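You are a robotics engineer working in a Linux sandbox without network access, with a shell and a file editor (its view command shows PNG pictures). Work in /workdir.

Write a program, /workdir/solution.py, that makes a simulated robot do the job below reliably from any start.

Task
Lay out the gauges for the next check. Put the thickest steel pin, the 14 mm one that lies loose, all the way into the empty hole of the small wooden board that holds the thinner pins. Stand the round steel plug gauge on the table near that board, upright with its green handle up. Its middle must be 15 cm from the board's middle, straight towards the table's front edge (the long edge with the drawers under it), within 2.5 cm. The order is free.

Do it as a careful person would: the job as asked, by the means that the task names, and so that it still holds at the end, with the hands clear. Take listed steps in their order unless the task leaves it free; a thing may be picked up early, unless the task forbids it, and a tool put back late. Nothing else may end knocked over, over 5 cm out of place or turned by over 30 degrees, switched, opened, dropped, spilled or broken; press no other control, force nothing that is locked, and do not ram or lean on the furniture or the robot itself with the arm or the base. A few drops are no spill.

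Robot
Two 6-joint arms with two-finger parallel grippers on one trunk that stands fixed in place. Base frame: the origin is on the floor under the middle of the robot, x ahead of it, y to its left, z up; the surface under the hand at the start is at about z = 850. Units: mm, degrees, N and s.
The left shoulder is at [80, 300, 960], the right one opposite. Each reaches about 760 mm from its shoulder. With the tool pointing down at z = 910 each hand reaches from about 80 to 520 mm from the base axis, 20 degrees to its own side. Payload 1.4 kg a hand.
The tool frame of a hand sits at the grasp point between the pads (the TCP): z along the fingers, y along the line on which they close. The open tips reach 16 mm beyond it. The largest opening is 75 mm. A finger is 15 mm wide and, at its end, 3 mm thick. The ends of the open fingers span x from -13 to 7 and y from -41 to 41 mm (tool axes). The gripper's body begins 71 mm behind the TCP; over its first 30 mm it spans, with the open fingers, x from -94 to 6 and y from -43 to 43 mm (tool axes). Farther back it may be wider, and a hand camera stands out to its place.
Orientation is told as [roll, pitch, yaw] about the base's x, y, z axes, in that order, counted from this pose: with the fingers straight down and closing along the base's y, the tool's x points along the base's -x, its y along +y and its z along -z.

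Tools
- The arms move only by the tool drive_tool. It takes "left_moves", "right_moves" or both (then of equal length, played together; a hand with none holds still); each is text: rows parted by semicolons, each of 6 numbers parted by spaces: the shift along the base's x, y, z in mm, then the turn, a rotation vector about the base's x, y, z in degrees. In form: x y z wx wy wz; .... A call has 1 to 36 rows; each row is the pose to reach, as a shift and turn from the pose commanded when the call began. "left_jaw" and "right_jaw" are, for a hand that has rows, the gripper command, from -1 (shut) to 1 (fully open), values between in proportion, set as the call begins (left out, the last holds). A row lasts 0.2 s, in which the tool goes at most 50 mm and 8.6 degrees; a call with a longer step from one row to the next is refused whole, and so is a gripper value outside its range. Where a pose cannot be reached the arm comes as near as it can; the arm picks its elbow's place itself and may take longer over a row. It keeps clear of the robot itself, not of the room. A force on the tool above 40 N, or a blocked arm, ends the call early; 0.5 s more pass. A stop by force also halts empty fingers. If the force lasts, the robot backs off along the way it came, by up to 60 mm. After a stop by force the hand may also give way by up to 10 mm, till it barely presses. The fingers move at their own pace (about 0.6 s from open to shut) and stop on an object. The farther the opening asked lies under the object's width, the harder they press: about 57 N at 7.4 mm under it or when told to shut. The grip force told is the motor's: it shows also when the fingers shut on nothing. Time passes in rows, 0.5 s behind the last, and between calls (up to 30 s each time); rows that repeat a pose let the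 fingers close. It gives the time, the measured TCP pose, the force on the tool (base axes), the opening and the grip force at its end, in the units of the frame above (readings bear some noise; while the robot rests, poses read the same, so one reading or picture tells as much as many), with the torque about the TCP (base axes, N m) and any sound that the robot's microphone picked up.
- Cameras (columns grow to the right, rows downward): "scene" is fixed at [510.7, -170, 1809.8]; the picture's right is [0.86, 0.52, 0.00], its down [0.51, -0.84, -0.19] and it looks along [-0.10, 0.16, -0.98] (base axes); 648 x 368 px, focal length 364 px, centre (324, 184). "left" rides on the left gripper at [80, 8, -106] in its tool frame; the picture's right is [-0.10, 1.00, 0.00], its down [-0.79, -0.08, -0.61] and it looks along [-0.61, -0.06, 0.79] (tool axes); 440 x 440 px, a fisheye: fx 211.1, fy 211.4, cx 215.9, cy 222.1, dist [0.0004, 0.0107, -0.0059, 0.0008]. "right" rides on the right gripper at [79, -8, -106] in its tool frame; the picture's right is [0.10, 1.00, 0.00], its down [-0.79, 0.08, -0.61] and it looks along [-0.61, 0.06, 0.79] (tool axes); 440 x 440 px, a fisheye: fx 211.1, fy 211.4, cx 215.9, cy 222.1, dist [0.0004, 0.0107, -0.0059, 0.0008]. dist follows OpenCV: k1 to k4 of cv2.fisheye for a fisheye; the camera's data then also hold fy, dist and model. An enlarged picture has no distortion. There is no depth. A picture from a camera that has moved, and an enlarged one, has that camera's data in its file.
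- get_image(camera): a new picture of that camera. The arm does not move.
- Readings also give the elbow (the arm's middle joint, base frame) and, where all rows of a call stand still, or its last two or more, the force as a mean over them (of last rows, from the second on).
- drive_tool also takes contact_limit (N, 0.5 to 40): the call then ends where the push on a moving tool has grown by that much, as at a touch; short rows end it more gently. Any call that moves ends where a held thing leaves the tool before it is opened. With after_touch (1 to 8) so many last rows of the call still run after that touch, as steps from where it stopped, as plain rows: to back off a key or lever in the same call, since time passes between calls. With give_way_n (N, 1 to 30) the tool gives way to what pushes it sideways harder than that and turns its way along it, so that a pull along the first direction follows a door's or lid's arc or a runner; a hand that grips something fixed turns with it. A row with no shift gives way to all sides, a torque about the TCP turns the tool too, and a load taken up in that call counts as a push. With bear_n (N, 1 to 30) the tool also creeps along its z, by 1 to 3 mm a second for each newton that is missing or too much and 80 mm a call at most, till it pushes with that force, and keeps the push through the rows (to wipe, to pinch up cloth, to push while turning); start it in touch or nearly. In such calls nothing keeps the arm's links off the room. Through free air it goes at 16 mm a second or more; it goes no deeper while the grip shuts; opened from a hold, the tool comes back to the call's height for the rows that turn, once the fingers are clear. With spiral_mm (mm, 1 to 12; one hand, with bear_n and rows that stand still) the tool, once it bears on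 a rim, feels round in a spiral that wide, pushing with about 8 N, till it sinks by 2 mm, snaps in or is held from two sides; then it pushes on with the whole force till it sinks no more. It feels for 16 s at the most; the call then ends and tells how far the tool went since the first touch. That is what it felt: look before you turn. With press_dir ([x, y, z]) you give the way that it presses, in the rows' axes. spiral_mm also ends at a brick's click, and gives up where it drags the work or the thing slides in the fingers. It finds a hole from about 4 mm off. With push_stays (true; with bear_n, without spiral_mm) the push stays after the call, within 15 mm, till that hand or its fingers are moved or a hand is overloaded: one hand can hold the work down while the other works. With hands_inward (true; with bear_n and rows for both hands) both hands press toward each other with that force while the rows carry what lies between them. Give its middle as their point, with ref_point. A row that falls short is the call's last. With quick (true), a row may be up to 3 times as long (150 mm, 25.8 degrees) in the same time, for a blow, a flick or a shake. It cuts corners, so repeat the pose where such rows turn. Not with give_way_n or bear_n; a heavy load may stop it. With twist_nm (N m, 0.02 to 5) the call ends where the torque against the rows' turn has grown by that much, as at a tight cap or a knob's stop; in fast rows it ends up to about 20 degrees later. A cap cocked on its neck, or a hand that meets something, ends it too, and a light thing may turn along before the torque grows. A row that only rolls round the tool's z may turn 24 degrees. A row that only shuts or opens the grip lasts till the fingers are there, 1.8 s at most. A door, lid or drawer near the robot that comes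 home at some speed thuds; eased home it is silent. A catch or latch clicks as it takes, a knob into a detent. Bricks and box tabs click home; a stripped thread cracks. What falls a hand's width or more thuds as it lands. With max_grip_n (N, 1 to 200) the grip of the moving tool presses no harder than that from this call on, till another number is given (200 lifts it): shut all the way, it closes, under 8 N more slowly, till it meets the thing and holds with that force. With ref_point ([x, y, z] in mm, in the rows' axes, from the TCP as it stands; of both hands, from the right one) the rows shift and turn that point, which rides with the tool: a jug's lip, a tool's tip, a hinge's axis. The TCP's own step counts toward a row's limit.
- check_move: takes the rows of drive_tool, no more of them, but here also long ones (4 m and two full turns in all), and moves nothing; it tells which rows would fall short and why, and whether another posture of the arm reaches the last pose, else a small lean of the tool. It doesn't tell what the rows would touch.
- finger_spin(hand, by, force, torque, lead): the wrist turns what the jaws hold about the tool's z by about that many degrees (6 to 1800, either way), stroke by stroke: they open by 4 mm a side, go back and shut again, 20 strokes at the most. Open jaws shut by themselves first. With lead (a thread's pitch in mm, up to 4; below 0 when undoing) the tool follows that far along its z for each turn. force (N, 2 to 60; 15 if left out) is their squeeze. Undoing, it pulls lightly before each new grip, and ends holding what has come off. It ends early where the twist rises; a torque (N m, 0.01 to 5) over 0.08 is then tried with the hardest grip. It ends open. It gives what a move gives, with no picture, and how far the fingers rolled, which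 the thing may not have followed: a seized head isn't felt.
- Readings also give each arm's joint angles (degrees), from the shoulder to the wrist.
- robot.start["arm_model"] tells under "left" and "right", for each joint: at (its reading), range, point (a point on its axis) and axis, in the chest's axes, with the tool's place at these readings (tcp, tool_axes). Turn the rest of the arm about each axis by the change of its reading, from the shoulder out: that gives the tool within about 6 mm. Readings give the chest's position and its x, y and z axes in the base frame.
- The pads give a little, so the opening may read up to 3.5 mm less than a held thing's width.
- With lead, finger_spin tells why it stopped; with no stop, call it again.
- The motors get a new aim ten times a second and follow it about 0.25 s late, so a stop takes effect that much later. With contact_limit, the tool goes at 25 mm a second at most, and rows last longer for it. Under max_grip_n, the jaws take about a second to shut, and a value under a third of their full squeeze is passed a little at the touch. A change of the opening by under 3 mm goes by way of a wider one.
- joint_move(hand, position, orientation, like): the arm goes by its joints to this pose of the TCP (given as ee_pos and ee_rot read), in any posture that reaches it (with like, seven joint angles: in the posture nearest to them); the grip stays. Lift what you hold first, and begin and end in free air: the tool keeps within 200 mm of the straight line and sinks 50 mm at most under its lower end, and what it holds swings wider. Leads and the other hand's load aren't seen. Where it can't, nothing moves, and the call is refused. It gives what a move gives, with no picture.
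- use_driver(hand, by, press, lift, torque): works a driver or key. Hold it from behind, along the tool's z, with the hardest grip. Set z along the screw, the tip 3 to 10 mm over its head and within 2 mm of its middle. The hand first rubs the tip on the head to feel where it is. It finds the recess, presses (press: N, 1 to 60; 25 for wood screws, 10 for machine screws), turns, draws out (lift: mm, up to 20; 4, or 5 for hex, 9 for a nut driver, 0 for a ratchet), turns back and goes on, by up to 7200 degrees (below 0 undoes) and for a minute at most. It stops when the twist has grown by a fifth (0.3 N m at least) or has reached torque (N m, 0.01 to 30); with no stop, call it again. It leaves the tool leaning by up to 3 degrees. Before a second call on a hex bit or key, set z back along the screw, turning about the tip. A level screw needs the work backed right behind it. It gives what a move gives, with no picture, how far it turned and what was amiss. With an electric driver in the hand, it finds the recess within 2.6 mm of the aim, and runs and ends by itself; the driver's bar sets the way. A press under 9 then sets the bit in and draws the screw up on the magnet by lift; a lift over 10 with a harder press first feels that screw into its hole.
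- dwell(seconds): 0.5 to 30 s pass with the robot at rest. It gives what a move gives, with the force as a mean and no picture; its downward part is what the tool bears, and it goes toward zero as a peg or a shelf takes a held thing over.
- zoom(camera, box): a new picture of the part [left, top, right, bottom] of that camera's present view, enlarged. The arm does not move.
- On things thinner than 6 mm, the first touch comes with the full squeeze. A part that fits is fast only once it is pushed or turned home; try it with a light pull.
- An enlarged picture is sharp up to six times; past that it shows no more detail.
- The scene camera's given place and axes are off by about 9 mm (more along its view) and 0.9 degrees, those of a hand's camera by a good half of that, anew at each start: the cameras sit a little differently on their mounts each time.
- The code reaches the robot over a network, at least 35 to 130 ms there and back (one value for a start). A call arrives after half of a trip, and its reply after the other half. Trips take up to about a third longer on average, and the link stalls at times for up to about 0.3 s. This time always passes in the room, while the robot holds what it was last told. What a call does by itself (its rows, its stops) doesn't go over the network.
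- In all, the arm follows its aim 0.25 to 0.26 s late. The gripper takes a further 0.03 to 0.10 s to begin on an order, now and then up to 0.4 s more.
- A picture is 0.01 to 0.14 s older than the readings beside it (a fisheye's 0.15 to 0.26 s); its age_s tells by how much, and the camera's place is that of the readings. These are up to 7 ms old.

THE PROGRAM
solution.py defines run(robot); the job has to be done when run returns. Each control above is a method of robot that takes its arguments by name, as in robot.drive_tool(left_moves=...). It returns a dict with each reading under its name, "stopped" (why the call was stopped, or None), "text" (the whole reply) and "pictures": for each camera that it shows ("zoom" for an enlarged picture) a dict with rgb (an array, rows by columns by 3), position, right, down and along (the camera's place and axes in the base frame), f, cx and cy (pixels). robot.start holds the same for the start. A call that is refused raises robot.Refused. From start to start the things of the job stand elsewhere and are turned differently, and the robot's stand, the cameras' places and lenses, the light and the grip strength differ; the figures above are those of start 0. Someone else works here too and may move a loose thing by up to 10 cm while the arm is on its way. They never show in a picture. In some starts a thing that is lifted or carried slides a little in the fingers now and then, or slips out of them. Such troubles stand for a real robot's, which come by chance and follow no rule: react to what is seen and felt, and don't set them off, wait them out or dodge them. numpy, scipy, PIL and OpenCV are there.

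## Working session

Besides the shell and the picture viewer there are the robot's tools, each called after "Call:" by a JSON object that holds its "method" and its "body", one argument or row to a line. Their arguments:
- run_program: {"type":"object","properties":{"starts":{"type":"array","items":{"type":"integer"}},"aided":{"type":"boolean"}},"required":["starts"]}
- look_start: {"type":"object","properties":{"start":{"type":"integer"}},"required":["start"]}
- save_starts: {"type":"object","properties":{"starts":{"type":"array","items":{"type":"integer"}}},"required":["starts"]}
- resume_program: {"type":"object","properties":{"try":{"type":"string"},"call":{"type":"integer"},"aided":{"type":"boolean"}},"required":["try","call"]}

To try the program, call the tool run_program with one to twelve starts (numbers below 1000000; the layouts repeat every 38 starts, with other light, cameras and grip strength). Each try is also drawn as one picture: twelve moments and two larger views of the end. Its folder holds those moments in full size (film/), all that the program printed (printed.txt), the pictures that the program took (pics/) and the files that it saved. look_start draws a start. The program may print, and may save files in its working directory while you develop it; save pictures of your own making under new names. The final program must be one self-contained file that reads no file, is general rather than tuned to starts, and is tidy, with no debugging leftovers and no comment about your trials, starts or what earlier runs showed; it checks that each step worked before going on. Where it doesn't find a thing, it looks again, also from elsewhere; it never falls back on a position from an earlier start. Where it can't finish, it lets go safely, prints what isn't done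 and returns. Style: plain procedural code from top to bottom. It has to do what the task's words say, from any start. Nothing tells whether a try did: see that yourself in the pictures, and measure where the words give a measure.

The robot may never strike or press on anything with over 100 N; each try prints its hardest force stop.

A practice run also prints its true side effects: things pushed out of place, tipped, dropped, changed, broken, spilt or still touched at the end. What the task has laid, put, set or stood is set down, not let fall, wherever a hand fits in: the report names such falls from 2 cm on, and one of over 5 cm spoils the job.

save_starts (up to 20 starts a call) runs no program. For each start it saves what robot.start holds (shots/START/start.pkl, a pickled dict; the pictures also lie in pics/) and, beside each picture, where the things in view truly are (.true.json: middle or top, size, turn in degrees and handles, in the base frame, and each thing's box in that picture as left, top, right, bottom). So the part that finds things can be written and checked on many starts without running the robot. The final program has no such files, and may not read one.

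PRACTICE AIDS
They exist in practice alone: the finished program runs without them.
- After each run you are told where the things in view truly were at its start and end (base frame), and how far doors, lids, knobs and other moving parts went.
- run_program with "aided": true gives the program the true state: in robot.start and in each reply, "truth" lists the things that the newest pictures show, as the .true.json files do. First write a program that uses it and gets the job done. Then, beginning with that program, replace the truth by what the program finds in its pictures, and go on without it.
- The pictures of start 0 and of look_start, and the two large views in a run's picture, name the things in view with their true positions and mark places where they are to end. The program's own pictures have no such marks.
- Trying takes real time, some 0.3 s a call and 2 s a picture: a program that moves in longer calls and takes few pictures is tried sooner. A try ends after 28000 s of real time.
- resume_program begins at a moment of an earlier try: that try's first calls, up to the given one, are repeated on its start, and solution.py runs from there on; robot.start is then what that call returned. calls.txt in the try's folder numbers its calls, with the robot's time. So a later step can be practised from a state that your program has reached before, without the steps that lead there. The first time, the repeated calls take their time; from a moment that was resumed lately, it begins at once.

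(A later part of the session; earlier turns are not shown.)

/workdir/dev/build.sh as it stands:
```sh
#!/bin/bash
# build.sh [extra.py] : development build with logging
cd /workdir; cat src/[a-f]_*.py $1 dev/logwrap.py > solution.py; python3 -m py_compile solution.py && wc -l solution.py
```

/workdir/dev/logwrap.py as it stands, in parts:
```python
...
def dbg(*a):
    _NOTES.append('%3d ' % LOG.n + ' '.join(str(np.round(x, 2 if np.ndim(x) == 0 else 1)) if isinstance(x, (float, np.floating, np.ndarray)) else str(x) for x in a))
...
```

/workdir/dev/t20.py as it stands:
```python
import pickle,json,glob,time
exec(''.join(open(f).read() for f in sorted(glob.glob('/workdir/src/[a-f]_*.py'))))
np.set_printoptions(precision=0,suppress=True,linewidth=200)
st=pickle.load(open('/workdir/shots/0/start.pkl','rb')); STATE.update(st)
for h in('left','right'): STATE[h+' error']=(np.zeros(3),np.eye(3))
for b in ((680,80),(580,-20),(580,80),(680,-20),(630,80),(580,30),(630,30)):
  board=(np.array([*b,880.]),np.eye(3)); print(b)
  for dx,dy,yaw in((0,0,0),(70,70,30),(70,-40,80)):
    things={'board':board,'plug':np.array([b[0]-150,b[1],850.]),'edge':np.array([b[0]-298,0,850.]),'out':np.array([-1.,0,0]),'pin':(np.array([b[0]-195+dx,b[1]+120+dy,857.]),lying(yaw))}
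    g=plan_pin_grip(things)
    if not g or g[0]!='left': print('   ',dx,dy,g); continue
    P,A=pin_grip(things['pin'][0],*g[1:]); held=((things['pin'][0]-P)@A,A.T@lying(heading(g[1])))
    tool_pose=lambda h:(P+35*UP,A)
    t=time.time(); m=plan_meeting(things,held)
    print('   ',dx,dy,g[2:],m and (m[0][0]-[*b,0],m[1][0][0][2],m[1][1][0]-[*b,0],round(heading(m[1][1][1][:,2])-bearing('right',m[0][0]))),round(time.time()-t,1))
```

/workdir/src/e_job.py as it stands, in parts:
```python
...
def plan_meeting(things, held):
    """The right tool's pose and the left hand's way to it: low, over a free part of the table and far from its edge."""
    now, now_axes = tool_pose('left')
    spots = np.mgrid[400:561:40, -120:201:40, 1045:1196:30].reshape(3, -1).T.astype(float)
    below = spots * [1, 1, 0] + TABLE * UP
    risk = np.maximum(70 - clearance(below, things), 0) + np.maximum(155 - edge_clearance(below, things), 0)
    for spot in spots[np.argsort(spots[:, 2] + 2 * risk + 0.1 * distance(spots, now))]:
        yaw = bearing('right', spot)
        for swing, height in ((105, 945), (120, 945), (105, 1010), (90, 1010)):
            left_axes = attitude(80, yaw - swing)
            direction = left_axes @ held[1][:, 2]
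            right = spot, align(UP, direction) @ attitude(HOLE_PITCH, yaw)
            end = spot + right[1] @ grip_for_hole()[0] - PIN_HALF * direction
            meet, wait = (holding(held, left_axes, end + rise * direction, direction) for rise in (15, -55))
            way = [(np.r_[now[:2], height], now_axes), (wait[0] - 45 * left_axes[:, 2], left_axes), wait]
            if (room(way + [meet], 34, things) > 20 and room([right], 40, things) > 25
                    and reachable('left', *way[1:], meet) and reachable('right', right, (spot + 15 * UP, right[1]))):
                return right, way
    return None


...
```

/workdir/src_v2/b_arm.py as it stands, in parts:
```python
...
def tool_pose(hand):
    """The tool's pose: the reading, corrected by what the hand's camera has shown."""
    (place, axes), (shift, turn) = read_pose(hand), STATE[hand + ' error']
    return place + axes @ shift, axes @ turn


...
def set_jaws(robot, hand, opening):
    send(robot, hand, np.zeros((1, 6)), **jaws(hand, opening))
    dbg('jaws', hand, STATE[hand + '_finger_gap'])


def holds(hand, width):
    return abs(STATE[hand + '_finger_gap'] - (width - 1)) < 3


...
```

```bash
cd /workdir; sed -i 's/np.mgrid\[400:561:40, -120:201:40, 1045:1196:30\]/np.mgrid[400:561:20, -120:211:30, 1045:1196:30]/' src/e_job.py; python3 dev/t20.py | sed 's/array//g; s/np.float64//g' | head -16
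```

```text
(680, 80)
    0 0 (8, 0) (([-120.,   70., 1045.]), (945.0), ([-157.,  148.,  956.]), -105) 0.8
    70 70 (15, 0) (([-140.,   70., 1045.]), (1010.0), ([-205.,  144.,  960.]), -90) 0.9
    70 -40 (8, 10) (([-120.,   70., 1045.]), (945.0), ([-157.,  148.,  956.]), -105) 0.7
(580, -20)
    0 0 (8, 0) (([-100.,  110., 1045.]), (945.0), ([-138.,  188.,  956.]), -105) 0.2
    70 70 (8, 0) (([-100.,  170., 1045.]), (945.0), ([-144.,  245.,  956.]), -105) 0.2
    70 -40 (8, 0) (([-100.,  110., 1045.]), (945.0), ([-138.,  188.,  956.]), -105) 0.1
(580, 80)
    0 0 (8, 0) (([-100.,  100., 1075.]), (945.0), ([-146.,  173.,  986.]), -105) 0.5
    70 70 (8, 0) (([-100.,  100., 1075.]), (945.0), ([-146.,  173.,  986.]), -105) 0.5
    70 -40 (8, 0) (([-100.,  100., 1075.]), (945.0), ([-146.,  173.,  986.]), -105) 0.4
(680, -20)
    0 0 (8, 0) (([-140.,  110., 1045.]), (945.0), ([-173.,  190.,  956.]), -105) 0.0
    70 70 (22, 0) (([-140.,  170., 1045.]), (1010.0), ([-213.,  252.,  966.]), -90) 0.0
    70 -40 (8, 20) (([-120.,  110., 1045.]), (945.0), ([-151.,  191.,  956.]), -105) 0.0
```

```bash
cd /workdir; sed -i 's/room(way + \[meet\], 34, things) > 20 and room(\[right\], 40, things) > 25/room(way + [meet], 34, things) > 30 and room([right], 40, things) > 25/' src/e_job.py; python3 dev/t20.py | sed 's/array//g; s/np.float64//g' | grep -v "70 70"; dev/build.sh
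```

```text
(680, 80)
    0 0 (8, 0) (([-120.,   70., 1045.]), (945.0), ([-157.,  148.,  956.]), -105) 0.8
    70 -40 (8, 10) (([-120.,   70., 1045.]), (945.0), ([-157.,  148.,  956.]), -105) 0.7
(580, -20)
    0 0 (8, 0) (([-100.,  110., 1045.]), (945.0), ([-138.,  188.,  956.]), -105) 0.2
    70 -40 (8, 0) (([-100.,  110., 1045.]), (945.0), ([-138.,  188.,  956.]), -105) 0.1
(580, 80)
    0 0 (8, 0) (([-100.,  100., 1075.]), (945.0), ([-146.,  173.,  986.]), -105) 0.5
    70 -40 (8, 0) (([-100.,  100., 1075.]), (945.0), ([-146.,  173.,  986.]), -105) 0.4
(680, -20)
    0 0 (8, 0) (([-140.,  110., 1045.]), (945.0), ([-173.,  190.,  956.]), -105) 0.0
    70 -40 (8, 20) (([-120.,  110., 1045.]), (945.0), ([-151.,  191.,  956.]), -105) 0.0
(630, 80)
    0 0 (8, 0) (([-130.,  100., 1045.]), (945.0), ([-174.,  175.,  956.]), -105) 0.1
    70 -40 (8, 10) (([-130.,  100., 1045.]), (945.0), ([-174.,  175.,  956.]), -105) 0.1
(580, 30)
    0 0 (8, 0) (([-100.,  120., 1045.]), (945.0), ([-144.,  195.,  956.]), -105) 0.2
    70 -40 (8, 0) (([-100.,  120., 1045.]), (945.0), ([-144.,  195.,  956.]), -105) 0.1
(630, 30)
    0 0 (8, 0) (([-130.,  120., 1045.]), (945.0), ([-172.,  196.,  956.]), -105) 0.0
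    70 -40 (8, 10) (([-130.,  120., 1045.]), (945.0), ([-172.,  196.,  956.]), -105) 0.0
1014 solution.py
```

Call:
{"method": "run_program", "body": {
  "starts": [32,33,34,35,36,37,25,20],
  "aided": true
}}

```text
start 32: the program ran to its end; ended at 155 s after 89 calls; force stops 0; side effects: none; picture: runs/023_start32/film.png
truly, at the start (base frame, mm): pin gauge middle [485.0, 150.0, 857.0], turned -90.0 degrees; 14 mm hole top [680.0, -34.0, 858.0], turned -90.0 degrees; plug gauge middle [526.0, -257.0, 912.0], turned -73.0 degrees; loading table top [740.0, 271.0, 850.0], turned -90.0 degrees; tool holder middle [430.0, -505.0, 937.0], turned -90.0 degrees; tool holder rack middle [535.0, -505.0, 881.0], turned 0.0 degrees; tool holder middle [570.0, -505.0, 945.0], turned -90.0 degrees; tool holder middle [640.0, -505.0, 949.0], turned -90.0 degrees; right table drawer middle [532.0, -60.0, 726.0], slid to 0.0 (shut 0.0, open 320.0); pin gauge middle [680.0, 94.0, 893.0], turned -90.0 degrees; left table drawer middle [532.0, 590.0, 726.0], slid to 0.0 (shut 0.0, open 320.0); pin gauge middle [680.0, 62.0, 893.0], turned -90.0 degrees; pin gauge middle [680.0, 30.0, 893.0], turned -90.0 degrees; pin gauge block middle [680.0, 30.0, 865.0], turned -90.0 degrees; pin gauge middle [680.0, -2.0, 893.0], turned -90.0 degrees
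truly, at the end (base frame, mm): pin gauge middle [678.0, -35.0, 893.0], turned -167.0 degrees; 14 mm hole top [678.0, -35.0, 858.0], turned -91.0 degrees; plug gauge middle [525.0, 38.0, 912.0], turned -39.0 degrees; loading table top [740.0, 271.0, 850.0], turned -90.0 degrees; tool holder middle [430.0, -505.0, 937.0], turned -90.0 degrees; tool holder middle [570.0, -505.0, 945.0], turned -90.0 degrees; tool holder rack middle [535.0, -505.0, 881.0], turned 0.0 degrees; tool holder middle [640.0, -505.0, 949.0], turned -90.0 degrees
truly, parts that move: right table drawer slides from 0 (shut) to 320 (open) mm: 0 at the start, 0 to 0 on the way, 0 at the end; left table drawer slides from 0 (shut) to 320 (open) mm: 0 at the start, 0 to 0 on the way, 0 at the end

start 33: the program ran to its end; ended at 155 s after 87 calls; force stops 0; side effects: none; picture: runs/023_start33/film.png
truly, at the start (base frame, mm): pin gauge middle [485.0, 200.0, 857.0], turned -90.0 degrees; 14 mm hole top [680.0, 16.0, 858.0], turned -90.0 degrees; plug gauge middle [595.0, -134.0, 912.0], turned 170.0 degrees; loading table top [740.0, 321.0, 850.0], turned -90.0 degrees; tool holder middle [430.0, -455.0, 937.0], turned -90.0 degrees; tool holder rack middle [535.0, -455.0, 881.0], turned 0.0 degrees; tool holder middle [570.0, -455.0, 945.0], turned -90.0 degrees; tool holder middle [640.0, -455.0, 949.0], turned -90.0 degrees; pin gauge middle [680.0, 144.0, 893.0], turned -90.0 degrees; pin gauge middle [680.0, 112.0, 893.0], turned -90.0 degrees; right table drawer middle [532.0, -10.0, 726.0], slid to 0.0 (shut 0.0, open 320.0); pin gauge middle [680.0, 80.0, 893.0], turned -90.0 degrees; pin gauge block middle [680.0, 80.0, 865.0], turned -90.0 degrees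; pin gauge middle [680.0, 48.0, 893.0], turned -90.0 degrees; left table drawer middle [532.0, 640.0, 726.0], slid to 0.0 (shut 0.0, open 320.0)
truly, at the end (base frame, mm): pin gauge middle [674.0, 16.0, 893.0], turned -152.0 degrees; 14 mm hole top [674.0, 16.0, 858.0], turned -92.0 degrees; plug gauge middle [531.0, 84.0, 912.0], turned -167.0 degrees; loading table top [740.0, 321.0, 850.0], turned -90.0 degrees; tool holder middle [430.0, -455.0, 937.0], turned -90.0 degrees; tool holder middle [570.0, -455.0, 945.0], turned -90.0 degrees; tool holder rack middle [535.0, -455.0, 881.0], turned 0.0 degrees; tool holder middle [640.0, -455.0, 949.0], turned -90.0 degrees
truly, parts that move: right table drawer slides from 0 (shut) to 320 (open) mm: 0 at the start, 0 to 0 on the way, 0 at the end; left table drawer slides from 0 (shut) to 320 (open) mm: 0 at the start, 0 to 0 on the way, 0 at the end

start 34: the program ran to its end; ended at 157 s after 98 calls; force stops 0; side effects: none; picture: runs/023_start34/film.png
truly, at the start (base frame, mm): pin gauge middle [485.0, 100.0, 857.0], turned -90.0 degrees; 14 mm hole top [680.0, -84.0, 858.0], turned -90.0 degrees; plug gauge middle [577.0, -95.0, 912.0], turned 55.0 degrees; loading table top [740.0, 221.0, 850.0], turned -90.0 degrees; tool holder middle [430.0, -555.0, 937.0], turned -90.0 degrees; right table drawer middle [532.0, -110.0, 726.0], slid to 0.0 (shut 0.0, open 320.0); tool holder rack middle [535.0, -555.0, 881.0], turned 0.0 degrees; tool holder middle [570.0, -555.0, 945.0], turned -90.0 degrees; left table drawer middle [532.0, 540.0, 726.0], slid to 0.0 (shut 0.0, open 320.0); tool holder middle [640.0, -555.0, 949.0], turned -90.0 degrees; pin gauge middle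 [680.0, -52.0, 893.0], turned -90.0 degrees; pin gauge middle [680.0, 44.0, 893.0], turned -90.0 degrees; pin gauge middle [680.0, -20.0, 893.0], turned -90.0 degrees; pin gauge block middle [680.0, -20.0, 865.0], turned -90.0 degrees; pin gauge middle [680.0, 12.0, 893.0], turned -90.0 degrees
truly, at the end (base frame, mm): pin gauge middle [676.0, -85.0, 893.0], turned -176.0 degrees; 14 mm hole top [676.0, -85.0, 858.0], turned -91.0 degrees; plug gauge middle [527.0, -16.0, 912.0], turned 65.0 degrees; loading table top [740.0, 221.0, 850.0], turned -90.0 degrees; tool holder middle [430.0, -555.0, 937.0], turned -90.0 degrees; tool holder middle [570.0, -555.0, 945.0], turned -90.0 degrees; tool holder rack middle [535.0, -555.0, 881.0], turned 0.0 degrees; tool holder middle [640.0, -555.0, 949.0], turned -90.0 degrees
truly, parts that move: right table drawer slides from 0 (shut) to 320 (open) mm: 0 at the start, 0 to 0 on the way, 0 at the end; left table drawer slides from 0 (shut) to 320 (open) mm: 0 at the start, 0 to 0 on the way, 0 at the end

start 35: the program ran to its end; ended at 158 s after 90 calls; force stops 0; side effects: none; picture: runs/023_start35/film.png
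truly, at the start (base frame, mm): pin gauge middle [435.0, 150.0, 857.0], turned -90.0 degrees; 14 mm hole top [630.0, -34.0, 858.0], turned -90.0 degrees; plug gauge middle [553.0, -165.0, 912.0], turned -180.0 degrees; loading table top [690.0, 271.0, 850.0], turned -90.0 degrees; tool holder rack middle [485.0, -505.0, 881.0], turned 0.0 degrees; tool holder middle [520.0, -505.0, 945.0], turned -90.0 degrees; tool holder middle [590.0, -505.0, 949.0], turned -90.0 degrees; right table drawer middle [482.0, -60.0, 726.0], slid to 0.0 (shut 0.0, open 320.0); pin gauge middle [630.0, 94.0, 893.0], turned -90.0 degrees; pin gauge middle [630.0, 62.0, 893.0], turned -90.0 degrees; left table drawer middle [482.0, 590.0, 726.0], slid to 0.0 (shut 0.0, open 320.0); pin gauge middle [630.0, 30.0, 893.0], turned -90.0 degrees; pin gauge block middle [630.0, 30.0, 865.0], turned -90.0 degrees; pin gauge middle [630.0, -2.0, 893.0], turned -90.0 degrees; bronze sleeve middle [825.0, -350.0, 877.0], turned -70.0 degrees; bronze sleeve middle [830.0, -260.0, 877.0], turned -90.0 degrees
truly, at the end (base frame, mm): pin gauge middle [627.0, -35.0, 893.0], turned -176.0 degrees; 14 mm hole top [627.0, -34.0, 858.0], turned -91.0 degrees; plug gauge middle [475.0, 31.0, 912.0], turned -160.0 degrees; loading table top [690.0, 271.0, 850.0], turned -90.0 degrees; tool holder middle [380.0, -505.0, 937.0], turned -90.0 degrees; tool holder middle [520.0, -505.0, 945.0], turned -90.0 degrees; tool holder rack middle [485.0, -505.0, 881.0], turned 0.0 degrees; tool holder middle [590.0, -505.0, 949.0], turned -90.0 degrees
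truly, parts that move: right table drawer slides from 0 (shut) to 320 (open) mm: 0 at the start, 0 to 0 on the way, 0 at the end; left table drawer slides from 0 (shut) to 320 (open) mm: 0 at the start, 0 to 0 on the way, 0 at the end; cycle start button slides from 0 (shut) to 4 (open) mm: -0 at the start, -0 to -0 on the way, -0 at the end

start 36: the program ran to its end; ended at 150 s after 86 calls; force stops 0; side effects: none; picture: runs/023_start36/film.png
truly, at the start (base frame, mm): pin gauge middle [385.0, 150.0, 857.0], turned -90.0 degrees; 14 mm hole top [580.0, -34.0, 858.0], turned -90.0 degrees; plug gauge middle [555.0, -125.0, 912.0], turned 125.0 degrees; loading table top [640.0, 271.0, 850.0], turned -90.0 degrees; tool holder rack middle [435.0, -505.0, 881.0], turned 0.0 degrees; tool holder middle [470.0, -505.0, 945.0], turned -90.0 degrees; tool holder middle [540.0, -505.0, 949.0], turned -90.0 degrees; pin gauge middle [580.0, 94.0, 893.0], turned -90.0 degrees; right table drawer middle [432.0, -60.0, 726.0], slid to 0.0 (shut 0.0, open 320.0); pin gauge middle [580.0, 62.0, 893.0], turned -90.0 degrees; pin gauge middle [580.0, 30.0, 893.0], turned -90.0 degrees; pin gauge block middle [580.0, 30.0, 865.0], turned -90.0 degrees; left table drawer middle [432.0, 590.0, 726.0], slid to 0.0 (shut 0.0, open 320.0); pin gauge middle [580.0, -2.0, 893.0], turned -90.0 degrees; bronze sleeve middle [775.0, -350.0, 877.0], turned -70.0 degrees; bronze sleeve middle [780.0, -260.0, 877.0], turned -90.0 degrees
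truly, at the end (base frame, mm): pin gauge middle [582.0, -33.0, 893.0], turned -166.0 degrees; 14 mm hole top [582.0, -33.0, 858.0], turned -89.0 degrees; plug gauge middle [429.0, 24.0, 912.0], turned 153.0 degrees; loading table top [640.0, 271.0, 850.0], turned -90.0 degrees; tool holder middle [330.0, -505.0, 937.0], turned -90.0 degrees; tool holder middle [470.0, -505.0, 945.0], turned -90.0 degrees; tool holder rack middle [435.0, -505.0, 881.0], turned 0.0 degrees; tool holder middle [540.0, -505.0, 949.0], turned -90.0 degrees; pin gauge middle [581.0, 95.0, 893.0], turned -89.0 degrees; left table drawer middle [432.0, 590.0, 726.0], slid to 0.0 (shut 0.0, open 320.0)
truly, parts that move: right table drawer slides from 0 (shut) to 320 (open) mm: 0 at the start, 0 to 0 on the way, 0 at the end; left table drawer slides from 0 (shut) to 320 (open) mm: 0 at the start, 0 to 0 on the way, 0 at the end; cycle start button slides from 0 (shut) to 4 (open) mm: -0 at the start, -0 to -0 on the way, -0 at the end

start 37: the program ran to its end; ended at 144 s after 84 calls; force stops 0; side effects: none; picture: runs/023_start37/film.png
truly, at the start (base frame, mm): pin gauge middle [435.0, 100.0, 857.0], turned -90.0 degrees; 14 mm hole top [630.0, -84.0, 858.0], turned -90.0 degrees; plug gauge middle [527.0, -237.0, 912.0], turned -113.0 degrees; loading table top [690.0, 221.0, 850.0], turned -90.0 degrees; tool holder middle [380.0, -555.0, 937.0], turned -90.0 degrees; right table drawer middle [482.0, -110.0, 726.0], slid to 0.0 (shut 0.0, open 320.0); tool holder rack middle [485.0, -555.0, 881.0], turned 0.0 degrees; tool holder middle [520.0, -555.0, 945.0], turned -90.0 degrees; left table drawer middle [482.0, 540.0, 726.0], slid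 to 0.0 (shut 0.0, open 320.0); tool holder middle [590.0, -555.0, 949.0], turned -90.0 degrees; pin gauge middle [630.0, -52.0, 893.0], turned -90.0 degrees; pin gauge middle [630.0, 44.0, 893.0], turned -90.0 degrees; pin gauge middle [630.0, -20.0, 893.0], turned -90.0 degrees; pin gauge block middle [630.0, -20.0, 865.0], turned -90.0 degrees; pin gauge middle [630.0, 12.0, 893.0], turned -90.0 degrees; bronze sleeve middle [830.0, -310.0, 877.0], turned -90.0 degrees
truly, at the end (base frame, mm): pin gauge middle [626.0, -85.0, 893.0], turned -175.0 degrees; 14 mm hole top [626.0, -85.0, 858.0], turned -91.0 degrees; plug gauge middle [477.0, -19.0, 912.0], turned -81.0 degrees; loading table top [690.0, 221.0, 850.0], turned -90.0 degrees; tool holder middle [380.0, -555.0, 937.0], turned -90.0 degrees; tool holder middle [520.0, -555.0, 945.0], turned -90.0 degrees; tool holder rack middle [485.0, -555.0, 881.0], turned 0.0 degrees; tool holder middle [590.0, -555.0, 949.0], turned -90.0 degrees; left table drawer middle [482.0, 540.0, 726.0], slid to 0.0 (shut 0.0, open 320.0)
truly, parts that move: right table drawer slides from 0 (shut) to 320 (open) mm: 0 at the start, 0 to 0 on the way, 0 at the end; left table drawer slides from 0 (shut) to 320 (open) mm: 0 at the start, 0 to 0 on the way, 0 at the end

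start 25: the program ran to its end; ended at 152 s after 92 calls; force stops 0; side effects: none; picture: runs/023_start25/film.png
truly, at the start (base frame, mm): pin gauge middle [385.0, 200.0, 857.0], turned -90.0 degrees; 14 mm hole top [580.0, 16.0, 858.0], turned -90.0 degrees; plug gauge middle [563.0, -177.0, 912.0], turned 108.0 degrees; loading table top [640.0, 321.0, 850.0], turned -90.0 degrees; tool holder rack middle [435.0, -455.0, 881.0], turned 0.0 degrees; tool holder middle [330.0, -455.0, 937.0], turned -90.0 degrees; tool holder middle [470.0, -455.0, 945.0], turned -90.0 degrees; tool holder middle [540.0, -455.0, 949.0], turned -90.0 degrees; pin gauge middle [580.0, 144.0, 893.0], turned -90.0 degrees; pin gauge middle [580.0, 112.0, 893.0], turned -90.0 degrees; pin gauge middle [580.0, 80.0, 893.0], turned -90.0 degrees; pin gauge block middle [580.0, 80.0, 865.0], turned -90.0 degrees; pin gauge middle [580.0, 48.0, 893.0], turned -90.0 degrees; right table drawer middle [432.0, -10.0, 726.0], slid to 0.0 (shut 0.0, open 320.0); left table drawer middle [432.0, 640.0, 726.0], slid to 0.0 (shut 0.0, open 320.0); bronze sleeve middle [775.0, -300.0, 877.0], turned -70.0 degrees
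truly, at the end (base frame, mm): pin gauge middle [577.0, 11.0, 893.0], turned -164.0 degrees; 14 mm hole top [577.0, 11.0, 858.0], turned -91.0 degrees; plug gauge middle [428.0, 83.0, 912.0], turned 156.0 degrees; loading table top [640.0, 321.0, 850.0], turned -90.0 degrees; tool holder middle [330.0, -455.0, 937.0], turned -90.0 degrees; tool holder middle [470.0, -455.0, 945.0], turned -90.0 degrees; tool holder rack middle [435.0, -455.0, 881.0], turned 0.0 degrees; tool holder middle [540.0, -455.0, 949.0], turned -90.0 degrees; pin gauge middle [579.0, 139.0, 893.0], turned -91.0 degrees; pin gauge middle [579.0, 107.0, 893.0], turned -91.0 degrees
truly, parts that move: right table drawer slides from 0 (shut) to 320 (open) mm: 0 at the start, 0 to 0 on the way, 0 at the end; left table drawer slides from 0 (shut) to 320 (open) mm: 0 at the start, 0 to 0 on the way, 0 at the end; cycle start button slides from 0 (shut) to 4 (open) mm: -0 at the start, -0 to -0 on the way, -0 at the end

start 20: the program ran to its end; ended at 170 s after 101 calls; force stops 0; side effects: none; picture: runs/023_start20/film.png
truly, at the start (base frame, mm): pin gauge middle [385.0, 100.0, 857.0], turned -90.0 degrees; 14 mm hole top [580.0, -84.0, 858.0], turned -90.0 degrees; plug gauge middle [404.0, -199.0, 912.0], turned 47.0 degrees; loading table top [640.0, 221.0, 850.0], turned -90.0 degrees; right table drawer middle [432.0, -110.0, 726.0], slid to 0.0 (shut 0.0, open 320.0); tool holder rack middle [435.0, -555.0, 881.0], turned 0.0 degrees; tool holder middle [330.0, -555.0, 937.0], turned -90.0 degrees; tool holder middle [470.0, -555.0, 945.0], turned -90.0 degrees; left table drawer middle [432.0, 540.0, 726.0], slid to 0.0 (shut 0.0, open 320.0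); tool holder middle [540.0, -555.0, 949.0], turned -90.0 degrees; pin gauge middle [580.0, -52.0, 893.0], turned -90.0 degrees; pin gauge middle [580.0, 44.0, 893.0], turned -90.0 degrees; pin gauge middle [580.0, -20.0, 893.0], turned -90.0 degrees; pin gauge block middle [580.0, -20.0, 865.0], turned -90.0 degrees; pin gauge middle [580.0, 12.0, 893.0], turned -90.0 degrees; bronze sleeve middle [780.0, -310.0, 877.0], turned -90.0 degrees
truly, at the end (base frame, mm): pin gauge middle [576.0, -86.0, 893.0], turned -142.0 degrees; 14 mm hole top [576.0, -86.0, 858.0], turned -92.0 degrees; plug gauge middle [432.0, -18.0, 912.0], turned 59.0 degrees; loading table top [640.0, 221.0, 850.0], turned -90.0 degrees; tool holder middle [330.0, -555.0, 937.0], turned -90.0 degrees; tool holder middle [470.0, -555.0, 945.0], turned -90.0 degrees; tool holder rack middle [435.0, -555.0, 881.0], turned 0.0 degrees; tool holder middle [540.0, -555.0, 949.0], turned -90.0 degrees; left table drawer middle [432.0, 540.0, 726.0], slid to 0.0 (shut 0.0, open 320.0)
truly, parts that move: right table drawer slides from 0 (shut) to 320 (open) mm: 0 at the start, 0 to 0 on the way, 0 at the end; left table drawer slides from 0 (shut) to 320 (open) mm: 0 at the start, 0 to 0 on the way, 0 at the end
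```

```bash
cd /workdir; python3 dev/digest.py "023*"
```

```text
== 023_start20 calibra: 95-96 confirm:board_and_hole 26-83 confirm:plug 0-70 confirm:pin 86-96 move_pl:plug 78-83 pick_pi:pin 29-95 hand_ov:pin_top 67-95 see_boa:board_and_hole 83-88 see_pin:pin 70-80 see_pin:pin_top 78-92 see_boa:board 84-84
    R11[ -32 -180  3] R30[-2 2 2] grip('left',([1.,0.,-0.]),8,0) R43[-2 2 2] grip('left',([0.05,-1.,0.]),8,0) o50 o25 o1 t-36,6,81 t1,2,9 t4,-1,-1 t-4,-0,-3 t-7,-0,-12 t-6,2,-24 t-2,-0,-22 END 22.4 [0.1 4.6 2.4] held [22.3 -0.6 12.5]
== 023_start25 calibra: 88-94 confirm:board_and_hole 18-74 confirm:plug 3-77 confirm:pin 79-81 move_pl:plug 73-76 pick_pi:pin 71-94 hand_ov:pin_top 70-91 see_boa:board_and_hole 83-88 see_pin:pin 67-72 see_pin:pin_top 64-82 see_boa:board 77-77
    R13[ 131 -256  -1] R32[ 1  1 -2] grip('left',([1.,-0.01,-0.]),8,0) o57 o23 o3 o0 t-53,1,82 t1,0,8 t4,-2,-1 t-4,-1,-4 t-7,-2,-16 t-5,-2,-22 t-0,-0,-22 END 21.83 [ 3.   6.8 -2.7] held [19.   0.2  9.9]
== 023_start32 calibra: 92-94 confirm:board_and_hole 78-89 confirm:plug 4-80 confirm:pin 89-99 move_pl:plug 77-81 pick_pi:pin 86-97 hand_ov:pin_top 83-95 see_boa:board_and_hole 82-84 see_pin:pin 77-84 see_pin:pin_top 81-87 see_boa:board 77-77
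    R10[ -3 -291  0] R29[-6 8 2] grip('left',([1.,0.,0.]),8,0) o53 o26 o7 o1 t-35,-19,87 t2,-3,14 t3,-0,-1 t-4,-0,-3 t-6,-0,-10 t-2,-1,-12 t-1,-1,-23 END 22.93 [-5.2  9.4  2.3] held [26.1 -0.5 14.1]
== 023_start33 calibra: 94-96 confirm:board_and_hole 82-95 confirm:plug 76-84 confirm:pin 87-88 move_pl:plug 78-82 pick_pi:pin 84-97 hand_ov:pin_top 77-87 see_boa:board_and_hole 83-84 see_pin:pin 73-76 see_pin:pin_top 72-87 see_boa:board 90-90
    R10[ 59 -217   0] R28[-0 4 1] grip('left',([1.,-0.02,0.]),8,0) o61 o28 o5 o2 t-26,-15,85 t-1,-2,14 t5,3,0 t-3,2,-3 t-8,2,-20 t-6,1,-24 t-2,-0,-22 END 22.4 [3.  4.2 2. ] held [15.  -0.2  5.2]
== 023_start34 calibra: 93-94 confirm:board_and_hole 82-93 confirm:plug 3-83 confirm:pin 98-98 move_pl:plug 79-83 pick_pi:pin 81-96 hand_ov:pin_top 76-94 see_boa:board_and_hole 82-88 see_pin:pin 66-74 see_pin:pin_top 73-77 see_boa:board 86-86
    R10[ 48 -74  0] R29[-3 3 0] grip('left',([1.,0.03,0.]),8,0) o52 o25 o6 o3 o3 o3 o2 t-15,4,85 t0,-2,14 t6,-0,0 t-2,1,-3 t-7,1,-18 t-5,-0,-24 t-1,-0,-22 END 22.28 [-1.7  5.1  0.8] held [17.7  0.1  8.7]
== 023_start35 calibra: 89-94 confirm:board_and_hole 85-98 confirm:plug 68-78 confirm:pin 92-93 move_pl:plug 70-81 pick_pi:pin 82-97 hand_ov:pin_top 88-92 see_boa:board_and_hole 79-85 see_pin:pin 67-70 see_pin:pin_top 79-81 see_boa:board 70-70
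    R10[ 73 -196  0] R28[-5 0 0] grip('left',([1.,0.01,0.]),8,0) o53 o25 o3 o3 o1 t-34,-9,80 t3,-4,15 t6,-0,-0 t-3,-0,-2 t-6,-0,-9 t-4,0,-21 t-1,-0,-23 END 22.67 [-4.1  0.9  0.9] held [26.7 -0.3  9.7]
== 023_start36 calibra: 91-95 confirm:board_and_hole 21-81 confirm:plug 7-77 confirm:pin 81-81 move_pl:plug 82-84 pick_pi:pin 78-94 hand_ov:pin_top 78-96 see_boa:board_and_hole 84-92 see_pin:pin 74-77 see_pin:pin_top 77-84 see_boa:board 83-83
    R11[ 128 -153  -3] R29[ 2 -7 -2] grip('left',([1.,0.01,-0.]),8,0) o53 o24 o2 t-62,10,77 t-2,-0,12 t5,1,-0 t-2,1,-1 t-4,1,-10 t1,2,-14 t-0,-0,-23 END 22.64 [ 1.5 -8.8 -2.7] held [32.1 -0.4 13.9]
== 023_start37 calibra: 90-91 confirm:board_and_hole 83-97 confirm:plug 83-85 confirm:pin 99-99 move_pl:plug 75-79 pick_pi:pin 79-95 hand_ov:pin_top 79-90 see_boa:board_and_hole 85-88 see_pin:pin 71-71 see_pin:pin_top 63-71 see_boa:board 90-90
    R10[ 46 -218   0] R28[-3 1 0] grip('left',([1.,-0.,0.]),8,0) o49 o27 o2 t-46,1,82 t2,2,14 t4,-1,-1 t-3,0,-3 t-6,0,-17 t-4,-0,-23 t-0,-0,-22 END 22.54 [-0.7  2.5  0.9] held [21.6  1.1 11.6]
```

View /workdir/runs/023_start33/film.png

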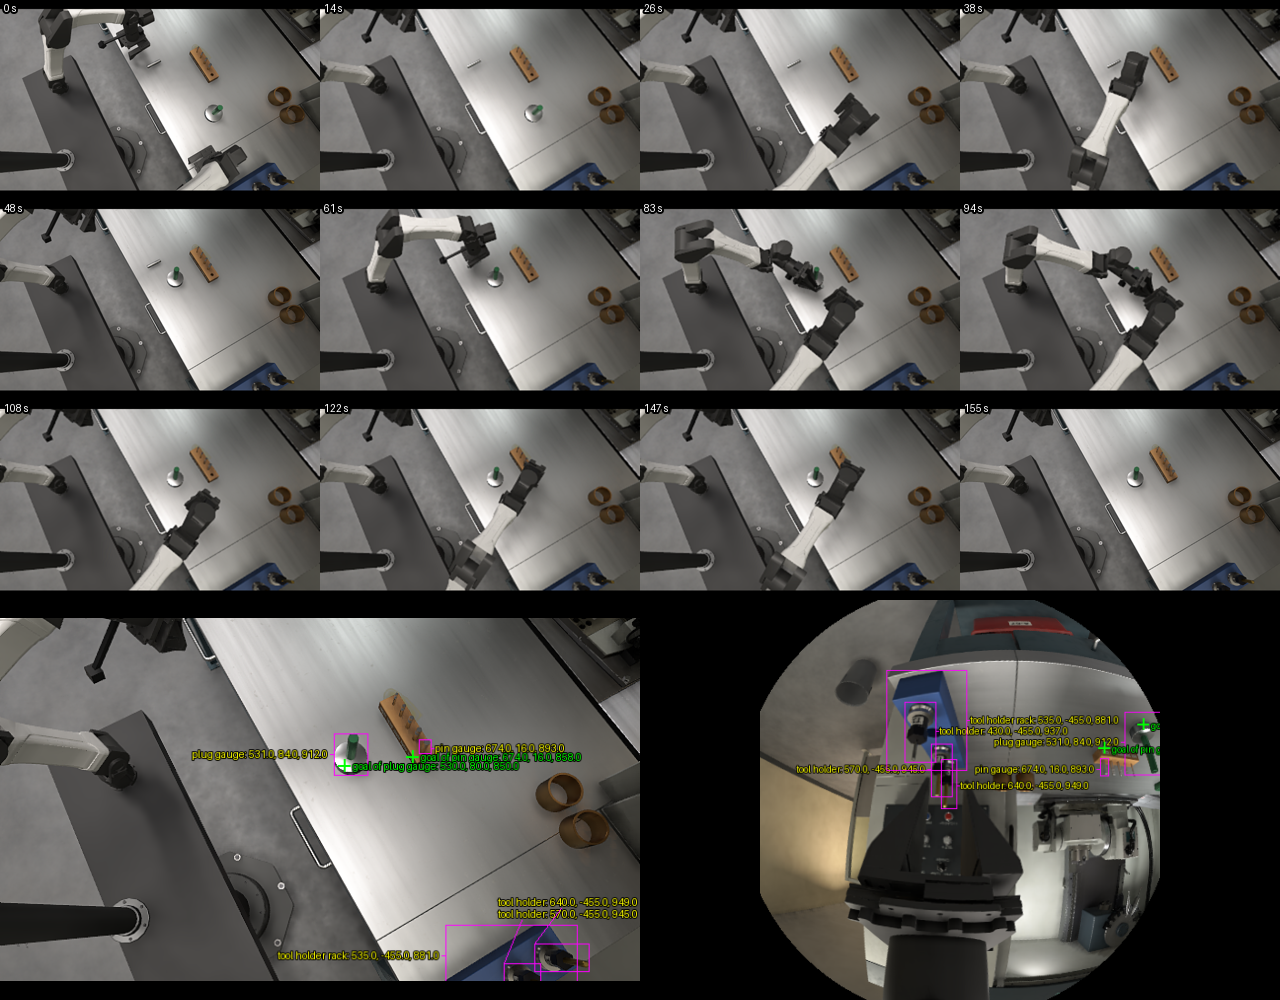

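```bash
cd /workdir; cat > dev/x5.py <<'EOF'

def experiment(robot):
    g = globals(); real_move = move; done = []
    stage = int(abs(robot.start['left_ee_pos'][0]) * 10 + abs(robot.start['right_ee_pos'][2]) * 10) % 4
    def drop(hand):
        dbg('LAY', 'DROP', stage, tool_pose(hand)[0]); done.append(1); set_jaws(robot, hand, 30); set_jaws(robot, hand, 0)
    def mv(robot, hand, *a, **k):
        r = real_move(robot, hand, *a, **k); caller = _sys._getframe(1).f_code.co_name
        if not done and holds(hand, 14):
            if (stage, hand, caller) in ((0, 'left', 'hand_over'), (1, 'right', 'insert_pin'), (2, 'right', 'hover')): drop(hand)
        if not done and stage == 3 and hand == 'left' and caller == 'park' and holds('right', 14): drop('right')
        return r
    g.update(move=mv)
    _main(robot)
_main = run
EOF
dev/build.sh dev/x5.py
```

```text
1029 solution.py
```

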